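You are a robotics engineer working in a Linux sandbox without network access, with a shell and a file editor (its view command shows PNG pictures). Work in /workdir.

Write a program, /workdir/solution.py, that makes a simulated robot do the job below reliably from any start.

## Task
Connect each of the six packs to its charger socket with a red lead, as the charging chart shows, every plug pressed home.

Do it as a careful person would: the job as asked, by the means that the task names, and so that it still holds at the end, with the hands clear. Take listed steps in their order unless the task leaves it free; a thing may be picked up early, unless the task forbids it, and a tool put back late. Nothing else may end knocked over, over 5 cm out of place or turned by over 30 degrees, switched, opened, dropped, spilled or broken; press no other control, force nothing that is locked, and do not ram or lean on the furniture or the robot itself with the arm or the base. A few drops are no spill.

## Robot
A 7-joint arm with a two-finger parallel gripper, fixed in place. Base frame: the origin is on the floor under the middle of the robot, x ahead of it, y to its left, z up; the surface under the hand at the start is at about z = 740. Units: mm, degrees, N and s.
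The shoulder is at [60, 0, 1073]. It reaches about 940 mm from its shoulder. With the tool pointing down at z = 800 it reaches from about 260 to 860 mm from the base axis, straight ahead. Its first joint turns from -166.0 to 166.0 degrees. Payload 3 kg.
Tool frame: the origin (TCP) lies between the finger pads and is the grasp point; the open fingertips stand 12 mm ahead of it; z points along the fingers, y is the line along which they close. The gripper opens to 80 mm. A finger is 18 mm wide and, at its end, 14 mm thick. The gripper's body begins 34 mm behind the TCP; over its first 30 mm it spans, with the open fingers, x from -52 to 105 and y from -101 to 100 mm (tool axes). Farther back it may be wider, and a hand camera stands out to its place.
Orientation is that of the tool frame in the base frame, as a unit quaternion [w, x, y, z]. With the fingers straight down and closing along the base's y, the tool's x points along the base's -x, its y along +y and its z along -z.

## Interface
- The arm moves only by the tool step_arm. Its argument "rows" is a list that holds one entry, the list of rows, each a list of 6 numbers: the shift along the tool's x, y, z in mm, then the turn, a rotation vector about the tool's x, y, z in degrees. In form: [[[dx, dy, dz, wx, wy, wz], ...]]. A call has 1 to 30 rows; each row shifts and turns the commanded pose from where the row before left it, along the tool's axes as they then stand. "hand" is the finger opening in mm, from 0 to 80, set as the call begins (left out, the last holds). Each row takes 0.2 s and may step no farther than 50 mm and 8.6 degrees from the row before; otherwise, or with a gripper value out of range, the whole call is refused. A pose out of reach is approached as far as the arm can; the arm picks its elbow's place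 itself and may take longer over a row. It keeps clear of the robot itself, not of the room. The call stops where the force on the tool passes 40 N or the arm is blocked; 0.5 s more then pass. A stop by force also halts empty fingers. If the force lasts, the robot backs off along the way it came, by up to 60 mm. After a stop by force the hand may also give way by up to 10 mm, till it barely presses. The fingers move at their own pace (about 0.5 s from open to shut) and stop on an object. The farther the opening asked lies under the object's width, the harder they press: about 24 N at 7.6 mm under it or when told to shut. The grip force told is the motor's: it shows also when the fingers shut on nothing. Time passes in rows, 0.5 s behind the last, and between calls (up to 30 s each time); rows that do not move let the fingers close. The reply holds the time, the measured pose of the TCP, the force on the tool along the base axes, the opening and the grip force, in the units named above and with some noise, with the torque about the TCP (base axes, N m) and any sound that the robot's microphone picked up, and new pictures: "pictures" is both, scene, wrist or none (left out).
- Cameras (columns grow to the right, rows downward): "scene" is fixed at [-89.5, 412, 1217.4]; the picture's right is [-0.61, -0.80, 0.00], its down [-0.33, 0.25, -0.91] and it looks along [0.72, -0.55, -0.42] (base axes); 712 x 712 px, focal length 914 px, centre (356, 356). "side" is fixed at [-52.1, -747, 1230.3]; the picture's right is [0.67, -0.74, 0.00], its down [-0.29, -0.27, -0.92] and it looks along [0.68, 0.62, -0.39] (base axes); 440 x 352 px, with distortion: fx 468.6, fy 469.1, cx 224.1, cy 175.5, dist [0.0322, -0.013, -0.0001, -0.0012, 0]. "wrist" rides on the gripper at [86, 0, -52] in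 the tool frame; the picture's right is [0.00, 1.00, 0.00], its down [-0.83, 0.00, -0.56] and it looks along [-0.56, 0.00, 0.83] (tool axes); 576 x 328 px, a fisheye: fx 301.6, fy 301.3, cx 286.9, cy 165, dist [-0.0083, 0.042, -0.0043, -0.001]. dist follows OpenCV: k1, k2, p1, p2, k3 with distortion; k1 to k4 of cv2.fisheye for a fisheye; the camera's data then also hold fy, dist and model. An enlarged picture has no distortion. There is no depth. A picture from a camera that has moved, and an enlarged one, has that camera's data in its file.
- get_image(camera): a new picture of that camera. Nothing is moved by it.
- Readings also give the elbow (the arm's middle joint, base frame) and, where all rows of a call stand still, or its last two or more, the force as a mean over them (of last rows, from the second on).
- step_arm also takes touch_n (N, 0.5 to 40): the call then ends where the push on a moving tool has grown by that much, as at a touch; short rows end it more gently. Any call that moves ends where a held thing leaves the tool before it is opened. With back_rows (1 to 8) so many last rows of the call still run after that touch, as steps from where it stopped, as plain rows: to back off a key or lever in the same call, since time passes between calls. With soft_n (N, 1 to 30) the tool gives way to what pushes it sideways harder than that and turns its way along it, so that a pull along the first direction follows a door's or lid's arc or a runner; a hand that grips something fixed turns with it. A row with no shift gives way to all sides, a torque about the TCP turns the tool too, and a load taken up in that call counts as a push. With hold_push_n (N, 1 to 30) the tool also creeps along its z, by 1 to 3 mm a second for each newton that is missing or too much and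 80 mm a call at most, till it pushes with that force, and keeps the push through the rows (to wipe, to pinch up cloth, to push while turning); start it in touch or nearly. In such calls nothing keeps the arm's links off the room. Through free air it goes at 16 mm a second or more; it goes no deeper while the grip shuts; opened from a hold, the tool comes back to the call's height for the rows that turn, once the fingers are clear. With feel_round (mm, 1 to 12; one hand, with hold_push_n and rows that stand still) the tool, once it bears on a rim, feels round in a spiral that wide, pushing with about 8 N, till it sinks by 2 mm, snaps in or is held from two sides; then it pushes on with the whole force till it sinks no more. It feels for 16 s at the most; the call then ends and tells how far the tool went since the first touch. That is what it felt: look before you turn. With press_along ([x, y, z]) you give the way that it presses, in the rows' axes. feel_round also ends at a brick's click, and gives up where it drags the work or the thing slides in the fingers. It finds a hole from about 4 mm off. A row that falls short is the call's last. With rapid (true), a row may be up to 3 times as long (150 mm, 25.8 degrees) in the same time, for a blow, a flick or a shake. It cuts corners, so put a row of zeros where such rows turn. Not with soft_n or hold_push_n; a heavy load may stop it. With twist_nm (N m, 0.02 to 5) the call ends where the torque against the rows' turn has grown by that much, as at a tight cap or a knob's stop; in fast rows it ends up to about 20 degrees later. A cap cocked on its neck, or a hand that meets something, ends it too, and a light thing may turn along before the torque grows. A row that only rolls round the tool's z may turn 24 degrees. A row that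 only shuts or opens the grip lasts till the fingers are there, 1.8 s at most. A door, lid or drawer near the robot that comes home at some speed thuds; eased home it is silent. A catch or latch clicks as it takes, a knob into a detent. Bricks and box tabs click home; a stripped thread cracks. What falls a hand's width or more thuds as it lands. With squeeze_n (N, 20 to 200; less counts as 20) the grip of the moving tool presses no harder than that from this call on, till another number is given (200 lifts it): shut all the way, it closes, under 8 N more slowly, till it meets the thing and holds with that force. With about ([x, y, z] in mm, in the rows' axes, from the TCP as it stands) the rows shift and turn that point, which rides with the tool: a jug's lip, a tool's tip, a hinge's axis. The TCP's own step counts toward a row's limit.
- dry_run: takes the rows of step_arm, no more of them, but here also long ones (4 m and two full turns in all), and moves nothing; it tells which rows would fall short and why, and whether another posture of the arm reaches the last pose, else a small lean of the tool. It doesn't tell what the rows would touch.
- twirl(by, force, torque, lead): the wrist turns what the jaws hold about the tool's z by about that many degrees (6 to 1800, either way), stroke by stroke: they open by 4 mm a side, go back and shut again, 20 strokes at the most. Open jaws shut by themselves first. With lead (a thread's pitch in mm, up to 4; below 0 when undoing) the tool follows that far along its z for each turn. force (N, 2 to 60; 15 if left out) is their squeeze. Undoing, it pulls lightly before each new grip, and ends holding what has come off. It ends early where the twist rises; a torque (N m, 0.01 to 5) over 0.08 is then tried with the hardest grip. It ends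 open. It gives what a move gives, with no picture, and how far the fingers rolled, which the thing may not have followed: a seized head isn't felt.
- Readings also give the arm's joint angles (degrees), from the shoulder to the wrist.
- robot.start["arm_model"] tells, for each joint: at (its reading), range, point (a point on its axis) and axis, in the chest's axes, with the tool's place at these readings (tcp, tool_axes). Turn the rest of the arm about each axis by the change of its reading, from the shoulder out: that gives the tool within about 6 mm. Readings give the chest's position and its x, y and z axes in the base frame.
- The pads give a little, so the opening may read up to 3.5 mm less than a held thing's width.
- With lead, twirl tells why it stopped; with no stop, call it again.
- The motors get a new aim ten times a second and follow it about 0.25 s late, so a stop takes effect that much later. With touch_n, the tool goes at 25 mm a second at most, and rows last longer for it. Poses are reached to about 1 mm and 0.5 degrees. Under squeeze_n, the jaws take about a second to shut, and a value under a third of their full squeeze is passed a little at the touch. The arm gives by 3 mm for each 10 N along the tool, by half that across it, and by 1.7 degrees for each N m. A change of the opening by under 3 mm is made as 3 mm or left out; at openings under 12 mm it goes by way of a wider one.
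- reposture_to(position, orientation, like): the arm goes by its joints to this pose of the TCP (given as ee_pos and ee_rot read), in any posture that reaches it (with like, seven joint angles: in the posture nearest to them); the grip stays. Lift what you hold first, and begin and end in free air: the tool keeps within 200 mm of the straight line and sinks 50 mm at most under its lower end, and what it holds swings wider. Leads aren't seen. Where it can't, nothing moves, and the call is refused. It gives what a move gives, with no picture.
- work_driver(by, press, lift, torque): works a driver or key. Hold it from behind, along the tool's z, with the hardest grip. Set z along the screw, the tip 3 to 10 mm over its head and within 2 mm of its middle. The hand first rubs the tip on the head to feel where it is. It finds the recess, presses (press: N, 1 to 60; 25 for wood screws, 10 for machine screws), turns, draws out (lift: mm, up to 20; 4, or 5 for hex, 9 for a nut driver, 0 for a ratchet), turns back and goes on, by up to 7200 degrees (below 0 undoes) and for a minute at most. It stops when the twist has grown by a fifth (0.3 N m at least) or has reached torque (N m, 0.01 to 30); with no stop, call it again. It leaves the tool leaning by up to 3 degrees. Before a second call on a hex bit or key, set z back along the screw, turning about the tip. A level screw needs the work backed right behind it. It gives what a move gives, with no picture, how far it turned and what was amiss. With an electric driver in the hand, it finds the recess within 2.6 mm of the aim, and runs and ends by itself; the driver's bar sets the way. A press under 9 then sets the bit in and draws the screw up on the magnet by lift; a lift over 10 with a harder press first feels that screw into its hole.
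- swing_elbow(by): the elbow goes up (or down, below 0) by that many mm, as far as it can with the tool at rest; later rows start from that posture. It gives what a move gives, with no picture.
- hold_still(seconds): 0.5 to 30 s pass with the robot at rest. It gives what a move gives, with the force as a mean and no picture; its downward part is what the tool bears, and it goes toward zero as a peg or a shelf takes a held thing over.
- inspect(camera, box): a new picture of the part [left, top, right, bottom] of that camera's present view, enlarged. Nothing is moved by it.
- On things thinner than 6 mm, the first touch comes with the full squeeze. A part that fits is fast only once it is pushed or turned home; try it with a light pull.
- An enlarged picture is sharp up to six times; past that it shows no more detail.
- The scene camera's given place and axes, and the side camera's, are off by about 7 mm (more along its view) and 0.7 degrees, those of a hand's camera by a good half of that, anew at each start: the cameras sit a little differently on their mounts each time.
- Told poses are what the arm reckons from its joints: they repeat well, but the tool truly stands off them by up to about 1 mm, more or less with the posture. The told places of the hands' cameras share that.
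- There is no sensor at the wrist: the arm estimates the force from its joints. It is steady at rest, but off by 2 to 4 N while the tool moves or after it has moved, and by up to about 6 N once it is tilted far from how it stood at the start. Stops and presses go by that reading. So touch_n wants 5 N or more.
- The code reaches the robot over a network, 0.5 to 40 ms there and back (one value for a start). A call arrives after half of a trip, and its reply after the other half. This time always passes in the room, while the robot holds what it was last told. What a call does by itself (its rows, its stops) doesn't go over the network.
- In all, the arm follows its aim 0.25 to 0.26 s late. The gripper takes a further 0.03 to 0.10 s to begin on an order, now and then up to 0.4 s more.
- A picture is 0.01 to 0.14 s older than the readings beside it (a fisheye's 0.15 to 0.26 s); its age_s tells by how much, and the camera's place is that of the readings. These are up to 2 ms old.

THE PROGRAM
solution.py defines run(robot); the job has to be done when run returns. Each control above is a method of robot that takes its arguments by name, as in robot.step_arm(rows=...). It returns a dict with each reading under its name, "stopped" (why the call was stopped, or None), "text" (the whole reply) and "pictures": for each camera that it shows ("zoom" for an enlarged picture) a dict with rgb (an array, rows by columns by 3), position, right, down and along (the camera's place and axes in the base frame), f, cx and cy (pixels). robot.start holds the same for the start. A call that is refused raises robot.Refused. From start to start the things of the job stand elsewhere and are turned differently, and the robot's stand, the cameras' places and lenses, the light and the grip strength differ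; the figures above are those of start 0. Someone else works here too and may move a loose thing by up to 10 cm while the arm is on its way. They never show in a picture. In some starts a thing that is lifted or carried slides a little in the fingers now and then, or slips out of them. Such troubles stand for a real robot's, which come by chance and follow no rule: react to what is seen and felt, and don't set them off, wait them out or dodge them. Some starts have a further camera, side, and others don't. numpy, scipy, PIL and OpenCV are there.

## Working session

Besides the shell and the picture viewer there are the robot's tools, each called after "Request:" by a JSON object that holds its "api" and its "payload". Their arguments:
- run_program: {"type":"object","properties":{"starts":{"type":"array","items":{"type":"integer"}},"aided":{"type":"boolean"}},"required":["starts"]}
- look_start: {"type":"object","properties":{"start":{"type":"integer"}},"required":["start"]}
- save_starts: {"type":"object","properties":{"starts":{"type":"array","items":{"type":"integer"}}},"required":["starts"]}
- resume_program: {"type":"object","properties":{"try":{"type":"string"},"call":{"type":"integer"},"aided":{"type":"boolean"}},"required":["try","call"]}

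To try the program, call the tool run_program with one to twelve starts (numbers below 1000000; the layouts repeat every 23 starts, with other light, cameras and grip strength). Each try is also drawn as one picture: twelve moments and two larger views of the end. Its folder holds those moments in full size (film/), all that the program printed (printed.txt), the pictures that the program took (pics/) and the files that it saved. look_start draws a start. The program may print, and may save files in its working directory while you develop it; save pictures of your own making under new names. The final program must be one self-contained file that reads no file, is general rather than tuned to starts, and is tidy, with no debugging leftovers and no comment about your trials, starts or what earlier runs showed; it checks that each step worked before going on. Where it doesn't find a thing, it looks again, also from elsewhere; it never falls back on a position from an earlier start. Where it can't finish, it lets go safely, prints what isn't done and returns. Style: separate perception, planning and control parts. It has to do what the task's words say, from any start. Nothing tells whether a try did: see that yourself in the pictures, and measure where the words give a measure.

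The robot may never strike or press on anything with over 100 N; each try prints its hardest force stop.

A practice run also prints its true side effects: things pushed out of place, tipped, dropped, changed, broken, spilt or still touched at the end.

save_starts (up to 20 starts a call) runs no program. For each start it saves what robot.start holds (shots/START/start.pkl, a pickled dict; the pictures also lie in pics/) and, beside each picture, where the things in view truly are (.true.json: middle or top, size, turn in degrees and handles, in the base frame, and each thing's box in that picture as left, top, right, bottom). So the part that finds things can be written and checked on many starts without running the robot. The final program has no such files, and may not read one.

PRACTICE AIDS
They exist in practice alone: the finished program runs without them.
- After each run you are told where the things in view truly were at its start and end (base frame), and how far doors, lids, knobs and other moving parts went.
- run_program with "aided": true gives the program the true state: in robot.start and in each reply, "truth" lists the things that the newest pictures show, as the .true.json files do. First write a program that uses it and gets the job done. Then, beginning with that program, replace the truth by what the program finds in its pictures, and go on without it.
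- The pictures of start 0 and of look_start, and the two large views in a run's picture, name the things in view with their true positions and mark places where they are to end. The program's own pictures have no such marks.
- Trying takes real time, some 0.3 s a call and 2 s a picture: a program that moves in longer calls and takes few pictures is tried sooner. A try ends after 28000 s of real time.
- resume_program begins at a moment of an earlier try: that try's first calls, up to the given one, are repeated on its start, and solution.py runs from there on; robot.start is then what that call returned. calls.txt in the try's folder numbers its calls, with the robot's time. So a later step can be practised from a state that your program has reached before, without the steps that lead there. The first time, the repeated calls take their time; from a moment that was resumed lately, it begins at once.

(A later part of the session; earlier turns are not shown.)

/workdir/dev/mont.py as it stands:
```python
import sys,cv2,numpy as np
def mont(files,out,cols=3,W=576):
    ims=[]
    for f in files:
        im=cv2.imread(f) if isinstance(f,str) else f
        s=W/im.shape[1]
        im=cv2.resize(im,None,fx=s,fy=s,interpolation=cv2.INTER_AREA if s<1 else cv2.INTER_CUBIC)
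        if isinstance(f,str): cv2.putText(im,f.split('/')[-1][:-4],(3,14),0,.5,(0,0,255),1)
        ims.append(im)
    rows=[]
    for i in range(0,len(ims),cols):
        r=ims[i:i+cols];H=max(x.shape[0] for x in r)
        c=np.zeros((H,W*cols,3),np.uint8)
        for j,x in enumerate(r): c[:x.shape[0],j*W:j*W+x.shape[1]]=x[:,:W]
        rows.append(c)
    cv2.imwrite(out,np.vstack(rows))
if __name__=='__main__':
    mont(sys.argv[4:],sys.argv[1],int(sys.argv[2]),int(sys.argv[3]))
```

```bash
cd /workdir; cat src/d_plugs.py src/f_cables.py
```

```text
# ---------------------------------------------------------------------------
# Perception: the plugs
# ---------------------------------------------------------------------------

def part_corners(back, front, width, thickness, chamfer, radius):
    y, z = width / 2 - radius, thickness / 2 - radius
    section = [(-y, z), (y - chamfer, z), (y, z - chamfer)]
    return np.array([(x, across, side * up) for x in (back + radius, front - radius)
                     for across, up in section for side in (-1, 1)])


PLUG_CORNERS = np.array([part_corners(*part) for part in PLUG_PARTS])
NO_ROLL = [0, 1, 2, 4, 5]


def plug_frame(middle, heading, pitch=0.0, roll=0.0):
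    """The frame of a plug whose nose dips by the pitch."""
    axes = turn([0, 0, heading]) @ turn([0, pitch, 0]) @ turn([roll, 0, 0])
    return Frame(middle + axes[:, 0] * PLUG_LENGTH / 2, axes)


def along_plug(plug, behind_tip):
    return plug.origin - np.multiply.outer(behind_tip, plug.axes[:, 0])


def middle_of(plug):
    return along_plug(plug, PLUG_LENGTH / 2)


@dataclass
class Outline:
    """The edge of a yellow patch.  Where it is hidden, something may lie in front of the plug."""
    view: View
    pixels: np.ndarray
    hidden: np.ndarray
    patch: np.ndarray
    spacing: float

    def near(self, plug, within):
        """The part of the outline that lies near a plug's silhouette."""
        keep = self.misses(plug) < within
        return Outline(self.view, self.pixels[keep], self.hidden[keep], self.patch, self.spacing)

    def misses(self, plug):
        """How far each pixel of the edge lies outside the plug's silhouette, in mm."""
        camera = self.view.camera()
        local = camera.inward(plug.outward(PLUG_CORNERS))
        corners = local[..., :2] / local[..., 2:]
        edge = (self.pixels - self.view.centre) / self.view.focal
        distances = []
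        for part, flat, depth in zip(PLUG_PARTS, corners, local[..., 2].mean(1)):
            hull = flat[cv2.convexHull((flat * 1000).astype(np.float32), returnPoints=False)[:, 0]]
            normals = unit(np.roll(hull, -1, 0) - hull) @ [[0, -1], [1, 0]]
            distances.append((edge @ normals.T - (hull * normals).sum(1)).max(1) * depth - part[5])
        distance = np.min(distances, 0)
        return np.where(self.hidden, np.maximum(distance, 0), distance)

    def boot_seen(self, plug):
        """How well the colours behind a plug fit its black boot and red cable, from 0 to 1."""
        across = np.linspace(-3, 3, 7)[:, None, None] * plug.axes[:, 1]
        colours = self.view.colours(along_plug(plug, np.arange(34.0, 48.0)) + across)
        yellow = np.median(sample(self.view.rgb, self.patch)[:, 0])
        black = ramp(colours[:, :4].max(-1), 0.45 * yellow, 0.3 * yellow)
        return float(np.sort(black, 0)[-3:].mean() + np.sort(redness(colours[:, 7:]), 0)[-2:].mean()) / 2


def yellow_outlines(view, depth, on_table=True):
    """The outlines of all yellow patches of about a plug's size, at about this distance.

    On the table, patches that only a cable parts count as one."""
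    per_mm = view.focal / depth
    rgb = cv2.GaussianBlur(view.rgb, (0, 0), 0.7)
    yellow, red = yellowness(rgb) > 0.3, redness(rgb) > 0.5
    warmth = rgb[..., 0] - rgb[..., 2]

    def disc(radius):
        return cv2.getStructuringElement(cv2.MORPH_ELLIPSE, (2 * int(radius * per_mm + 0.5) + 1,) * 2)

    core = cv2.morphologyEx(yellow.astype(np.uint8), cv2.MORPH_OPEN, disc(0.9))
    if on_table:
        gaps = cv2.morphologyEx(core, cv2.MORPH_CLOSE, disc(5)) & cv2.dilate(red.astype(np.uint8), disc(1.5))
        rows, columns = np.nonzero(gaps & ~core)
        off_packs = box_distance(view.at_height(np.stack([columns, rows], 1), PACK_TOP), STATION_BOXES[:1]) > 1
        core[rows[off_packs], columns[off_packs]] = 1
    outlines = []
    for patch in blobs(core, 110 * per_mm ** 2):
        columns, rows = patch.astype(int).T
        near = np.zeros(yellow.shape, np.uint8)
        near[rows, columns] = 1
        mask = (cv2.dilate(near, disc(1.0)) > 0) & yellow & (warmth > 0.45 * np.median(warmth[rows, columns]))
        contours = cv2.findContours(mask.astype(np.uint8), cv2.RETR_EXTERNAL, cv2.CHAIN_APPROX_NONE)[0]
        contours = [contour[:, 0] for contour in contours if len(contour) > 12 * per_mm]
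        if not contours:
            continue
        every = int(0.7 * per_mm) + 1
        pixels = np.concatenate(contours).astype(float)[::every]
        smooth = cv2.GaussianBlur(mask.astype(np.float32), (0, 0), 1.5)
        outward = -unit(np.stack([sample(smooth, pixels + step) - sample(smooth, pixels - step)
                                  for step in np.eye(2)], 1))
        beyond = sample(rgb, pixels + outward * (1.5 + 0.8 * per_mm))
        hidden = (redness(beyond) > 0.3) | (beyond.max(1) < 0.3 * np.median(rgb[rows, columns, 0]))
        outlines.append(Outline(view, pixels + 0.5 * outward, hidden, patch, every / per_mm))
    return outlines


def fit_plug(outlines, guess, free, extra=None):
    """Move a plug along and about its own axes (0 to 5) till it fills the outlines.

    Returns the plug and its mean miss.  extra gives further misses for a plug."""
    pivot = vec(-PLUG_LENGTH / 2, 0, 0)

    def moved(x):
        change = np.zeros(6)
        change[free] = x
        axes = turn(change[3:] * 4)
        return guess.carry(Frame(change[:3] + pivot - axes @ pivot, axes))

    def misses(x):
        plug = moved(x)
        return np.concatenate([outline.misses(plug) for outline in outlines] + ([extra(plug)] if extra else []))

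    x = np.zeros(len(free))
    for scale in (2.0, 0.3):
        for _ in range(8):
            now = misses(x)
            slopes = np.stack([(misses(x + 0.02 * step) - now) / 0.02 for step in np.eye(len(x))], 1)
            weighted = slopes.T / (1 + (now / scale) ** 2)
            change = np.linalg.solve(weighted @ slopes + 0.05 * np.eye(len(x)), -weighted @ now)
            x += change / max(1, abs(change).max() / 4)
            if abs(change).max() < 0.03 * scale:
                break
    seen = np.concatenate([~outline.hidden for outline in outlines])
    final = np.minimum(abs(misses(x)[:len(seen)]), 2)
    return moved(x), float(final.sum() / max(seen.sum(), 1)) + (seen.mean() < 0.25)


def fit_lying(outline):
    """The plug, lying flat on the table, that fits an outline best, and its miss."""
    points = outline.view.at_height(outline.patch, PLUG_THICKNESS / 2)
    axis = np.linalg.eigh(np.cov(points.T))[1][:, -1]
    fits = [fit_plug([outline], plug_frame(points.mean(0), heading_of(side * axis)), [0, 1, 5]) for side in (-1, 1)]
    return min(fits, key=lambda fit: fit[1] - 0.5 * outline.boot_seen(fit[0]))


def lowest_point(plug):
    return plug.outward(PLUG_CORNERS)[..., 2].min() - 1.0


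def fit_anyhow(outlines, middle=None):
    """The plug, in any attitude, that fits outlines from one or more views, and its miss.

    Without a rough middle the plug is taken to touch the table."""
    def rate(plug, miss):
        return miss - 0.5 * np.mean([outline.boot_seen(plug) for outline in outlines])

    def on_table(plug):
        return [lowest_point(plug)] * 10

    guesses = []
    for heading, pitch, roll in itertools.product(range(0, 360, 30), (0, 35, 65), (0, 60, 120)):
        place = middle
        if middle is None:
            height = -lowest_point(plug_frame(np.zeros(3), heading, pitch, roll))
            place = outlines[0].view.at_height(outlines[0].patch.mean(0), height)
        plug = plug_frame(place, heading, pitch, roll)
        guesses.append((rate(plug, np.mean([abs(outline.misses(plug)).mean() for outline in outlines]) / 3), plug))
    guesses.sort(key=lambda guess: guess[0])
    fits = [fit_plug(outlines, plug, list(range(6)), on_table if middle is None else None) for _, plug in guesses[:8]]
    best = min(fits, key=lambda fit: rate(*fit))
    flipped = best[0].carry(Frame(np.zeros(3), turn([180, 0, 0])))
    other = fit_plug(outlines, flipped, list(range(6)), on_table if middle is None else None)
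    return min(best, other, key=lambda fit: rate(*fit))


def meeting_point(outlines):
    """Where the lines of sight to the patches come closest together."""
    rays = [unit(outline.view.rays(outline.patch.mean(0))) for outline in outlines]
    across = [np.eye(3) - np.outer(ray, ray) for ray in rays]
    return np.linalg.solve(sum(across), sum(a @ o.view.camera().origin for a, o in zip(across, outlines)))


def outline_at(view, place, within, on_table=True):
    """The outline that lies nearest to a point as the view shows it, or None."""
    depth = view.camera().inward(place)[2]
    pixel = view.project(place)
    outlines = [(np.linalg.norm(outline.patch.mean(0) - pixel) * depth / view.focal, outline)
                for outline in yellow_outlines(view, depth, on_table)]
    off, nearest = min(outlines, key=lambda pair: pair[0], default=(np.inf, None))
    return nearest if off < within else None


def held_frame(grip, dip, roll):
    """A plug in the tool's frame, gripped at a point, its nose dipping from x towards z."""
    axes = turn([0, -dip, 0]) @ turn([180 + roll, 0, 0])
    return Frame(grip + GRIP_BEHIND_TIP * axes[:, 0], axes)


def dip_of(held):
    return float(np.degrees(np.arctan2(held.axes[2, 0], held.axes[0, 0])))


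def across_width(held):
    return abs(held.axes[1, 1]) > 0.5


def sharpened(view, pixels, plug):
    """An outline of these points near a plug's edge, moved to where the colours of its two sides mix evenly."""
    def outline(points):
        return Outline(view, points, np.zeros(len(points), bool), points, 0.0)

    outward = unit(np.stack([outline(pixels + step).misses(plug) - outline(pixels).misses(plug) for step in np.eye(2)], 1))
    profiles = sample(view.rgb, pixels[:, None] + np.arange(-6, 6.5, 0.5)[:, None] * outward[:, None])
    inside, outside = profiles[:, :4].mean(1), profiles[:, -4:].mean(1)
    contrast = inside - outside
    share = ((profiles - outside[:, None]) * contrast[:, None]).sum(2) / ((contrast ** 2).sum(1, keepdims=True) + 1)
    return outline(pixels + outward * (share.clip(0, 1).sum(1, keepdims=True) * 0.5 - 6.25))


def fit_roughly(outline, plug, free):
    """Fit a plug to the part of an outline that lies near it; None if there is none."""
    for within in (7.0, 1.2):
        part = outline.near(plug, within)
        if len(part.pixels) < 20:
            return None
        plug = fit_plug([part], plug, free)[0]
    return plug


def fit_upright(outline, plug):
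    """Fit a held plug by its front half and by its boot, as its rear face mirrors the hand."""
    view = outline.view
    line = view.project(along_plug(plug, np.arange(22.0, 42.0, 0.1)) + [BOOT_RADIUS, 0, 0])
    red = sample(cv2.blur(view.rgb[..., 0], (9, 3)), line)
    black = red < 0.5 * np.median(red[:30])

    def boot(plug):
        base = along_plug(plug, PLUG_LENGTH) + BOOT_RADIUS * unit(np.cross([0, 1, 0], plug.axes[:, 0]))
        return [(view.project(base)[1] - line[np.argmax(black), 1]) / 10] * 6

    for within in (4.0, 1.0):
        part = outline.near(plug, within)
        front = part.pixels[(part.pixels[:, 1] < view.project(along_plug(plug, 13.0) + [4, 0, 0])[1]) & ~part.hidden]
        if len(front) < 15 or not black.any():
            return None
        plug = fit_plug([sharpened(view, front, plug)], plug, NO_ROLL, boot)[0]
    return plug


def fit_held(view, opening):
    """The plug between the fingers, in the tool's frame; None if it is not seen well."""
    view = View(view.rgb, level_frame(0, 0, 0, 0), view.told, view.focal, view.centre, view.mount)
    outline = outline_at(view, vec(0, 0, 13), 25, on_table=False)
    if outline is None:
        return None

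    def fitting(plug):
        if plug is None or abs(plug.origin[1]) > 3:
            return 0.0
        return (abs(outline.misses(plug)[~outline.hidden]) < 0.35).sum() * outline.spacing

    rolls = (0, 180) if opening > 12.5 else (90, 270)
    plugs = [fit_roughly(outline, held_frame(vec(-4, 0, 7), dip, roll), NO_ROLL)
             for dip in (15, 40, 65) for roll in rolls]
    guesses = [fit_roughly(outline, held_frame(vec(-6, 0, 7), 90, roll), [0, 1, 2]) for roll in rolls]
    upright = [fit_upright(outline, plug) for plug in guesses + [max(plugs, key=fitting)] if plug is not None]
    upright = max((plug for plug in upright if plug is not None and dip_of(plug) > 68), key=fitting, default=None)
    best = max(plugs, key=fitting)
    if fitting(upright) > max(30, 0.75 * fitting(best)):
        return Frame(upright.origin + [0.7, 0, 0], upright.axes)
    if fitting(best) < 35:
        return None
    part = outline.near(best, 0.8)
    first, last = view.project(along_plug(best, vec(17, 31)))[:, 1]
    shaded = (part.pixels[:, 1] > first) & (part.pixels[:, 1] < last)
    return fit_plug([sharpened(view, part.pixels[~shaded & ~part.hidden], best)], best, NO_ROLL)[0]


# ---------------------------------------------------------------------------
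# Perception: the leads
# ---------------------------------------------------------------------------

def behind_station(view, points):
    """Whether the lines of sight to these points meet the station."""
    pixels = view.project(points)
    return np.any([box_distance(view.at_height(pixels, z), STATION_BOXES) < 2 for z in (6, 20, 33, 51)], axis=0)


def loose_plugs(view):
    """The plugs that lie or stand on the table, as well as one view tells."""
    plugs = []
    for outline in yellow_outlines(view, view.camera().origin[2]):
        place = view.at_height(outline.patch.mean(0), PLUG_THICKNESS / 2)
        if behind_station(view, place) or place[0] > WORK_REACH[0] or abs(place[1]) > WORK_REACH[1]:
            continue
        plug, miss = fit_lying(outline)
        if miss > 0.45 or outline.boot_seen(plug) < 0.65:
            standing, its_miss = fit_anyhow([outline])
            if standing.axes[2, 0] < -0.25 and its_miss < 0.7 * miss:
                plug, miss = standing, its_miss
        if miss < 0.9 and outline.boot_seen(plug) > 0.6:
            plugs.append(plug)
    return plugs


def cable_stretches(view):
    """Middles and headings of nearly straight stretches of the cables that lie on the table."""
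    xs, ys = np.arange(-WORK_REACH[0], WORK_REACH[0]), np.arange(-WORK_REACH[1], WORK_REACH[1])
    grid = np.stack(np.broadcast_arrays(xs[:, None], ys, CABLE_RADIUS), -1)
    red = redness(view.colours(grid)) > 0.5
    depth = ndimage.distance_transform_edt(red)
    ridge = (depth >= 1.9) & (depth > ndimage.maximum_filter(depth, 3) - 0.5) & (ndimage.maximum_filter(depth, 13) < 4.2)
    points = grid[ridge]
    points = points[~behind_station(view, points)]
    stretches = []
    for point in points:
        if any(np.linalg.norm(point - taken) < 10 for taken, _ in stretches[-40:]):
            continue
        near = points[np.linalg.norm(points - point, axis=1) < 13]
        if len(near) < 15:
            continue
        spread, axes = np.linalg.eigh(np.cov(near[:, :2].T))
        if spread[1] > 40 and spread[0] < 2.5:
            stretches.append((near.mean(0), heading_of(axes[:, 1])))
    return stretches


def clutter(view, points):
    """The share of these points of the table on which something lies."""
    colours = view.colours(points)
    dark = colours.max(-1) < 0.4 * np.median(view.rgb[::8, ::8, 1])
    hue, saturation = hue_saturation(colours)
    return float(np.mean(dark | (saturation > np.where(abs(hue - 210) < 25, 0.55, 0.3))))


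def cable_between(view, first, second):
    """How long the red line is that joins two plugs in a view, in mm; infinite if none does."""
    ends = np.array([along_plug(plug, BOOT_END + 5) for plug in (first, second)])
    per_mm = view.focal / view.camera().inward(ends)[:, 2].mean()
    shrink = 1 / (2 * per_mm)
    red = cv2.resize(redness(view.rgb), None, fx=shrink, fy=shrink, interpolation=cv2.INTER_AREA) > 0.25
    red = ndimage.binary_dilation(red)
    rows, columns = np.indices(red.shape)
    reached, goal = (np.hypot(columns - x, rows - y) < 4 for x, y in view.project(ends) * shrink)
    for step in range(int(CABLE_LENGTH * 0.65)):
        reached = ndimage.binary_dilation(reached, ndimage.generate_binary_structure(2, 1 + step % 2)) & red
        if (reached & goal).any():
            return 2.0 * step
    return np.inf
```

```bash
cd /workdir; cat dev/hook.py dev/lib.py dev/show.py dev/t_a.py
```

```text
# ---- dev hooks
import pickle, time, sys, traceback
LOG=[];G={}
import builtins
DBG=open('dbg.txt','w',buffering=1)
def show(*a): builtins.print(*a);builtins.print(*a,file=DBG)
def print(*a):
    builtins.print(*a,file=DBG)
    if str(a[0]).startswith(('Pack ','ENDED','Not ')) or G.get('loud'): builtins.print(f"{G['arm'].reply['time_s']:.0f}s",*a)
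SCENES=True
np.set_printoptions(precision=1,suppress=True,linewidth=200)
_look=Arm.look
def look(self,size,at=(288,164)):
    v=_look(self,size,at)
    f=sys._getframe(1);tag=f.f_code.co_name
    if tag=='look_at': tag=sys._getframe(2).f_code.co_name
    LOG.append(dict(tag=tag,t=self.reply['time_s'],jpg=cv2.imencode('.png',np.clip(v.rgb,0,255).astype(np.uint8))[1],tool=(v.tool.origin,v.tool.axes),told=(v.told.origin,v.told.axes),f=v.focal,c=v.centre,mount=v.mount.copy(),frame=(self.frame.origin,self.frame.axes),gains=self.gains,opening=self.opening,plugged=sorted(G['site'].plugged) if 'site' in G else []))
    G['arm']=self
    return v
Arm.look=look
def save(**extra):
    if 'site' in G: extra.update(sockets=G['site'].sockets)
    pickle.dump(dict(log=LOG,**extra),open('log.pkl','wb'))
def descr(p): 
    a=p.axes; return f"{along_plug(p,19)} h{heading_of(a[:,0]):.0f} p{np.degrees(np.arcsin(-a[2,0])):.0f} r{np.degrees(np.arctan2(a[2,1],a[2,2])):.0f}"
def say(*a): print(f"{G['arm'].reply['time_s']:.0f}s",*a)
def aided(arm): return arm.robot.start.get('truth') is not None
def truths(arm):
    if not aided(arm): return []
    return [(arm.frame.inward(t['centre']),t.get('yaw'),t.get('tilt')) for t in arm.robot.get_image(camera='scene').get('truth') or [] if 'plug' in t['name']]
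def near(arm,c):
    return ' '.join(f"err{c-p} tilt{t}" for p,y,t in truths(arm) if np.linalg.norm(p-c)<20)
def seats(arm):
    T=truths(arm);out=''
    for k in sorted(G['site'].plugged):
        c=along_plug(G['site'].plug_in(k),19)
        for p,y,t in T:
            if np.linalg.norm(p-c)<20: out+=f" {'pc'[k//6]}{k%6+1}:{(p-c)[2]:.1f}/{t}"
    return out
def scene(arm,tag='scene'):
    if not SCENES: return
    if 'cam' not in G: G['cam']=arm.robot.get_image(camera='scene')['pictures']['scene']
    c=G['cam']
    P=arm.frame.outward(vec(0,np.clip(arm.tool.origin[1],-150,150)*0.5,60))-c['position']
    u=np.array([P@c['right'],P@c['down']])/(P@c['along'])*c['f']+[c['cx'],c['cy']]
    u=np.clip(u,200,510).astype(int).tolist()
    pic=arm.robot.inspect(camera='scene',box=[u[0]-200,u[1]-200,u[0]+200,u[1]+200])['pictures']['zoom']
    LOG.append(dict(tag=tag,t=arm.reply['time_s'],jpg=cv2.imencode('.png',pic['rgb'])[1]))
def wrap(name,after=None,before=None):
    f=globals()[name]
    def g(*a,**k):
        if before: before(*a,**k)
        try: r=f(*a,**k)
        except Trouble as t:
            if not getattr(t,'seen',0): t.seen=1;say('TROUBLE in',name,t,G['arm'].pose,G['arm'].opening);scene(G['arm'],'trouble')
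            raise
        if after: after(r,*a,**k)
        return r
    globals()[name]=g
def _site(r,arm):
    G['site']=r;print('CAL=',(arm.mount.round(3).tolist(),arm.frame.origin.round(2).tolist(),round(heading_of(arm.frame.axes[:,0]),3),arm.gains.astype(float).round(4).tolist()),r.sockets[6:].mean(0))
wrap('measure_site',_site)
wrap('measure_plug',lambda r,arm,*a:say('plug',descr(r),near(arm,along_plug(r,19))))
wrap('measure_held',lambda r,arm:say(' held',r.origin,f"{dip_of(r):.0f}",'W' if across_width(r) else 'T',near(arm,arm.tool.outward(along_plug(r,19))) if dip_of(r)>80 and not across_width(r) else ''))
wrap('pick',lambda r,arm,g:say('pick',g.pose,'w',arm.opening,f"dz{arm.tool.origin[2]-g.pose[2]:.1f}",arm.reply['gripper_force']))
wrap('press_home',lambda r,arm,m:(say(' pressed',arm.tool.origin-m[:3],arm.pose[3:]-m[3:],arm.sounds),))
wrap('plug_into_pack',lambda r,arm,site,k:(say(f'PACK {k+1}',seats(arm)),scene(arm,'pack')))
wrap('plug_into_charger',lambda r,arm,site,h,k,c:(say(f'CHARGER {c-5}',seats(arm),arm.sounds),scene(arm,'charger')))
wrap('draw_forward',lambda r,arm,*a:say('drawn forward'))
wrap('unplug',lambda r,arm,*a:(say('UNPLUGGED',arm.sounds,seats(arm)),scene(arm,'unplug')))
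for n in ('lay_out','stand_up','take_free_end','take_loose_lead'): wrap(n)
_run=run
def run(robot):
    try: _run(robot)
    except Trouble as t: print('ENDED',t)
    finally:
        G['loud']=0
        if 'site' in G: show('END',seats(G['arm']))
        save()
def resume(robot,cal,plugged=()):
    mount,origin,heading,gains=cal
    arm=Arm(robot);arm.mount=vec(*mount);arm.work_in(level_frame(*origin,heading));arm.gains=np.array(gains,np.float32)
    site=Site(arm.frame,nominal_sockets());site.plugged=set(plugged);G.update(arm=arm,site=site);return arm,site
import glob,pickle,sys,json
exec(''.join(open(f).read() for f in sorted(glob.glob('/workdir/src/*.py'))))
np.set_printoptions(precision=2,suppress=True,linewidth=170)
sys.path.insert(0,'/workdir/dev')
from mont import mont
def mkview(l): return View(l['rgb'].astype(np.float32),Frame(*l['tool']),Frame(*l['told']),l['f'],l['c'],l['mount'])
class Lazy(dict):
    def __missing__(self,k):
        if k=='rgb': return cv2.imdecode(self['jpg'],1)
        raise KeyError(k)
def load(run):
    D=pickle.load(open(glob.glob(f'/workdir/runs/{run}*')[0]+'/log.pkl','rb')) if '_' not in run else pickle.load(open(f'/workdir/runs/{run}/log.pkl','rb'))
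    if isinstance(D,dict): D['log']=[Lazy(l) for l in D['log']]
    return D
def bgr(v): return np.ascontiguousarray(np.clip(v.rgb if hasattr(v,'rgb') else v,0,255).astype(np.uint8)[...,::-1])
def oldviews(run,tag=None,mount=np.zeros(6)):
    out=[]
    for l in load(run):
        if l['cam']!='wrist' or l['box'] is None or (tag is not None and l['tag']!=tag): continue
        p=l['pic'];T=Frame(l['p'],l['R']);A=Rotation.from_matrix(np.array([p[k] for k in('right','down','along')]).T).as_matrix()
        out.append(View(p['rgb'].astype(np.float32),T,T.relative(Frame(p['position'],A)),p['f'],vec(p['cx'],p['cy']),mount))
    return out
SURVEY={k:(f'013_start{k}' if k==1 else f'014_start{k}' if k<12 else f'015_start{k}') for k in range(23)}
def ortho(v,x0,x1,y0,y1,z=4,res=1.0):
    xs=np.arange(x1,x0,-res);ys=np.arange(y1,y0,-res)
    P=np.stack(np.broadcast_arrays(xs[:,None],ys[None,:],z*1.0),-1)
    return v.colours(P)
def draw(im,v,plug,c=(0,255,0)):
    for part in PLUG_CORNERS:
        h=cv2.convexHull((v.project(plug.outward(part))*16).astype(np.int32)); cv2.polylines(im,[h],True,c,1,cv2.LINE_AA,4)
def descr(p): 
    a=p.axes; return f"{along_plug(p,19)} h{heading_of(a[:,0]):.1f} pitch{np.degrees(np.arcsin(-a[2,0])):.1f} roll{np.degrees(np.arctan2(a[2,1],a[2,2])):.1f}"
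"""show.py run tag[,tag] cols W [idx...] : montage of logged looks"""
exec(open('/workdir/dev/lib.py').read())
import os
if os.path.exists('/workdir/v/a.png'): os.remove('/workdir/v/a.png')
run=sys.argv[1]
L=[l for l in load(run)['log'] if l['tag'] in sys.argv[2].split(',') or sys.argv[2]=='all']
if len(sys.argv)>5: L=[L[int(k)] for k in sys.argv[5:]]
ims=[]
for l in L:
    im=bgr(l['rgb']);cv2.putText(im,f"{l['tag']} {l['t']:.0f}",(3,22),0,.8,(255,0,0),2);ims.append(im)
mont(ims,'/workdir/v/a.png',int(sys.argv[3]),int(sys.argv[4]))
def _run(robot):
    arm,site=resume(robot,([-0.62, 3.2, -4.323, 0.705, -0.007, -0.175], [568.5, -93.25, 740.08], 0.04, [0.9961, 0.9904, 1.0141]),[2,3,10])
    pack=3;anchor=site.sockets[pack]
    plug=find_free_end(arm,site,pack)
    for A,dwell,out in ((55,0,0),(85,0,0),(85,0,25),(110,15,0)):
        grasp=first_possible(site,[g for b in (50,56,62) for g in cable_grasps(along_plug(plug,b),heading_of(plug.axes[:,0]),24)])
        pick(arm,grasp)
        r=grasp.pose[:3]-anchor;r[:2]+=unit(r[:2])*out
        at=lambda a,z:pose_at(anchor+turn([0,0,a])@r+z*UP,grasp.pose[3]+a)
        arm.go(raised(grasp.pose,10),*[at(a,10) for a in np.linspace(0,A,6)[1:]],step=10,settle=3+dwell)
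        scene(arm,'over')
        arm.go(at(A,-3),step=8,settle=2)
        let_go(arm);scene(arm,'after')
        plug=find_free_end(arm,site,pack)
        show(A,dwell,out,descr(plug),seats(arm),steep_grasp(site,plug))
```

View /workdir/start0/pics/000_scene.png

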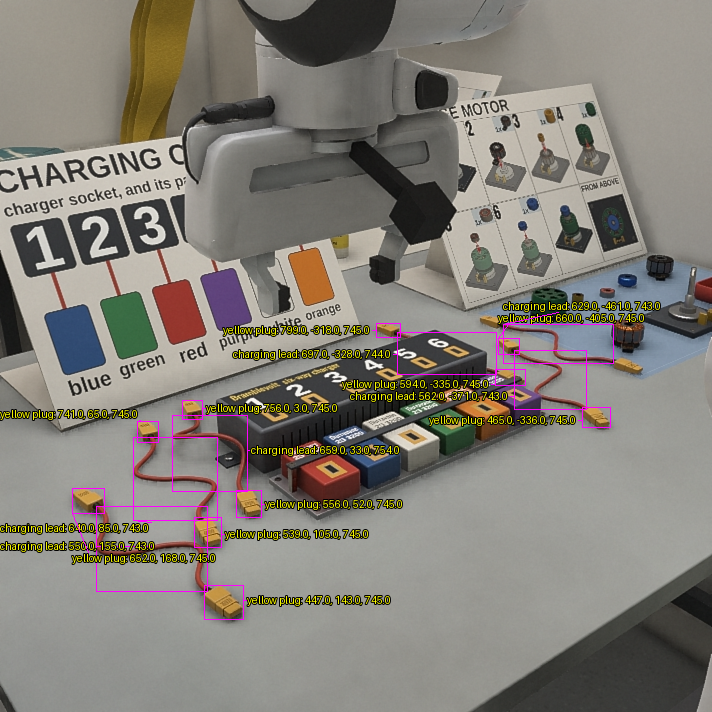

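```bash
cd /workdir; ls runs | tail -20; cat runs/037_start4/dbg.txt 2>/dev/null | head -60 || true; cat runs/037_start4/printed.txt | head -70; ls -la v
```

```text
025_start4
026_start20
027_start0
028_start0
029_start0
030_start0
031_start0
032_start0
033_start0
033_start13
033_start20
033_start4
034_start0
035_start0
036_start0
037_start0
037_start13
037_start20
037_start4
038_start4
CAL= ([-0.62, 3.2, -4.323, 0.705, -0.007, -0.175], [568.5, -93.25, 740.08], 0.04, [0.9961, 0.9904, 1.0141]) [97.3  0.1 51. ]
43s pick [ 10.4 239.1  14.  176.4  12.    0. ] w 16.1 dz0.2 26.9
72s plug [-136.1 -118.6    5.7] h-90 p-1 r-4 err[-0.5  0.1  0.8] tilt90
80s pick [-136.1 -108.9   15.2  270.    46.     0. ] w 16.0 dz0.0 26.9
83s  held [13.7  0.7 26.2] 41 W 
91s  held [-6.1  0.8 32.3] 87 W 
99s  held [-6.2  0.9 32.2] 87 W 
   peck 0 0 touch -1.5 sunk 2.8 [-0.2 -0.2 -4.3] []
114s  pressed [-0.2 -0.2 -8.1] [-0.  0. -0.] ['snap']
118s PACK 3  p3:0.2/0
130s plug [-65.  143.   17.2] h130 p50 r163 err[-0.6 -0.3  0.3] tilt41
137s pick [-66.  140.5  31.1 141.9   5.4 -12. ] w 16.1 dz0.4 27.5
140s  held [10.4 -0.9 30.4] 51 W 
148s  held [-5.6 -0.2 33.2] 88 W 
160s  held [-5.8  0.9 33.1] 87 W 
   peck 0 0 touch -1.3 sunk 2.8 [ 0.3 -1.  -4.1] []
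175s  pressed [ 0.1 -0.7 -8. ] [ 0. -0. -0.] ['snap']
179s CHARGER 5  p3:0.2/0 c5:0.2/1 ['snap']
196s pick [ -30.7 -195.7   14.   178.8   12.     0. ] w 16.1 dz-0.4 26.9
227s plug [-135.4 -118.     5.3] h-90 p-1 r1 err[-0.8 -0.4  0.4] tilt90
235s pick [-135.3 -108.4   15.2  269.6   46.     0. ] w 16.0 dz0.4 27.4
238s  held [12.9  0.7 26.7] 41 W 
247s  held [-8.5  0.9 32.1] 91 W 
254s  held [-8.6  0.5 32.2] 91 W 
   peck 0 0 touch -1.4 sunk 6.5 [ 0.   0.1 -7.9] ['snap']
270s  pressed [-0.1  0.1 -8. ] [-0. -0. -0.] ['snap']
274s PACK 4  p3:0.2/1 p4:0.2/0 c5:0.2/1
285s plug [-28.1 110.4  17.2] h110 p54 r-170 err[0.3 0.1 0.3] tilt37
291s pick [-20.8  89.7  50.1 109.6   0.    0. ] w 3.9 dz0.2 27.0
299s drawn forward
308s TROUBLE in measure_plug a plug is not seen clearly [-21.7 184.2 189.7  84.4  -0.    0. ] 79.9
Pack 4: a plug is not seen clearly.
322s TROUBLE in measure_plug a plug is not seen clearly [-21.4 184.  189.9  84.3   0.    0. ] 79.9
Pack 4: a plug is not seen clearly.
335s TROUBLE in measure_plug a plug is not seen clearly [-21.9 184.1 189.9  84.3   0.    0. ] 79.9
Pack 4: a plug is not seen clearly.
348s TROUBLE in measure_plug a plug is not seen clearly [-22.1 184.2 189.8  84.4   0.   -0. ] 79.9
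Pack 4: a plug is not seen clearly.
ENDED given up
total 20752
drwxr-xr-x  2 agent agent    4096 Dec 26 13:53 .
drwxr-xr-x 10 agent agent    4096 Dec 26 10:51 ..
-rw-r--r--  1 agent agent  661736 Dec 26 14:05 a.png
-rw-r--r--  1 agent agent 1902508 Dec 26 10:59 b.png
-rw-r--r--  1 agent agent     488 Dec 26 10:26 ba0.npy
-rw-r--r--  1 agent agent     464 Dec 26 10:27 ba1.npy
-rw-r--r--  1 agent agent 1275132 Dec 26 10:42 m.png
-rw-r--r--  1 agent agent 1269375 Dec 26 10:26 oc.png
-rw-r--r--  1 agent agent 1266024 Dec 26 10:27 op.png
-rw-r--r--  1 agent agent 3702584 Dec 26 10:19 scene0.png
-rw-r--r--  1 agent agent 4061241 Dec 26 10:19 scene1.png
-rw-r--r--  1 agent agent 3784331 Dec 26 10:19 scene2.png
-rw-r--r--  1 agent agent 3295899 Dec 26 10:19 scene3.png
```

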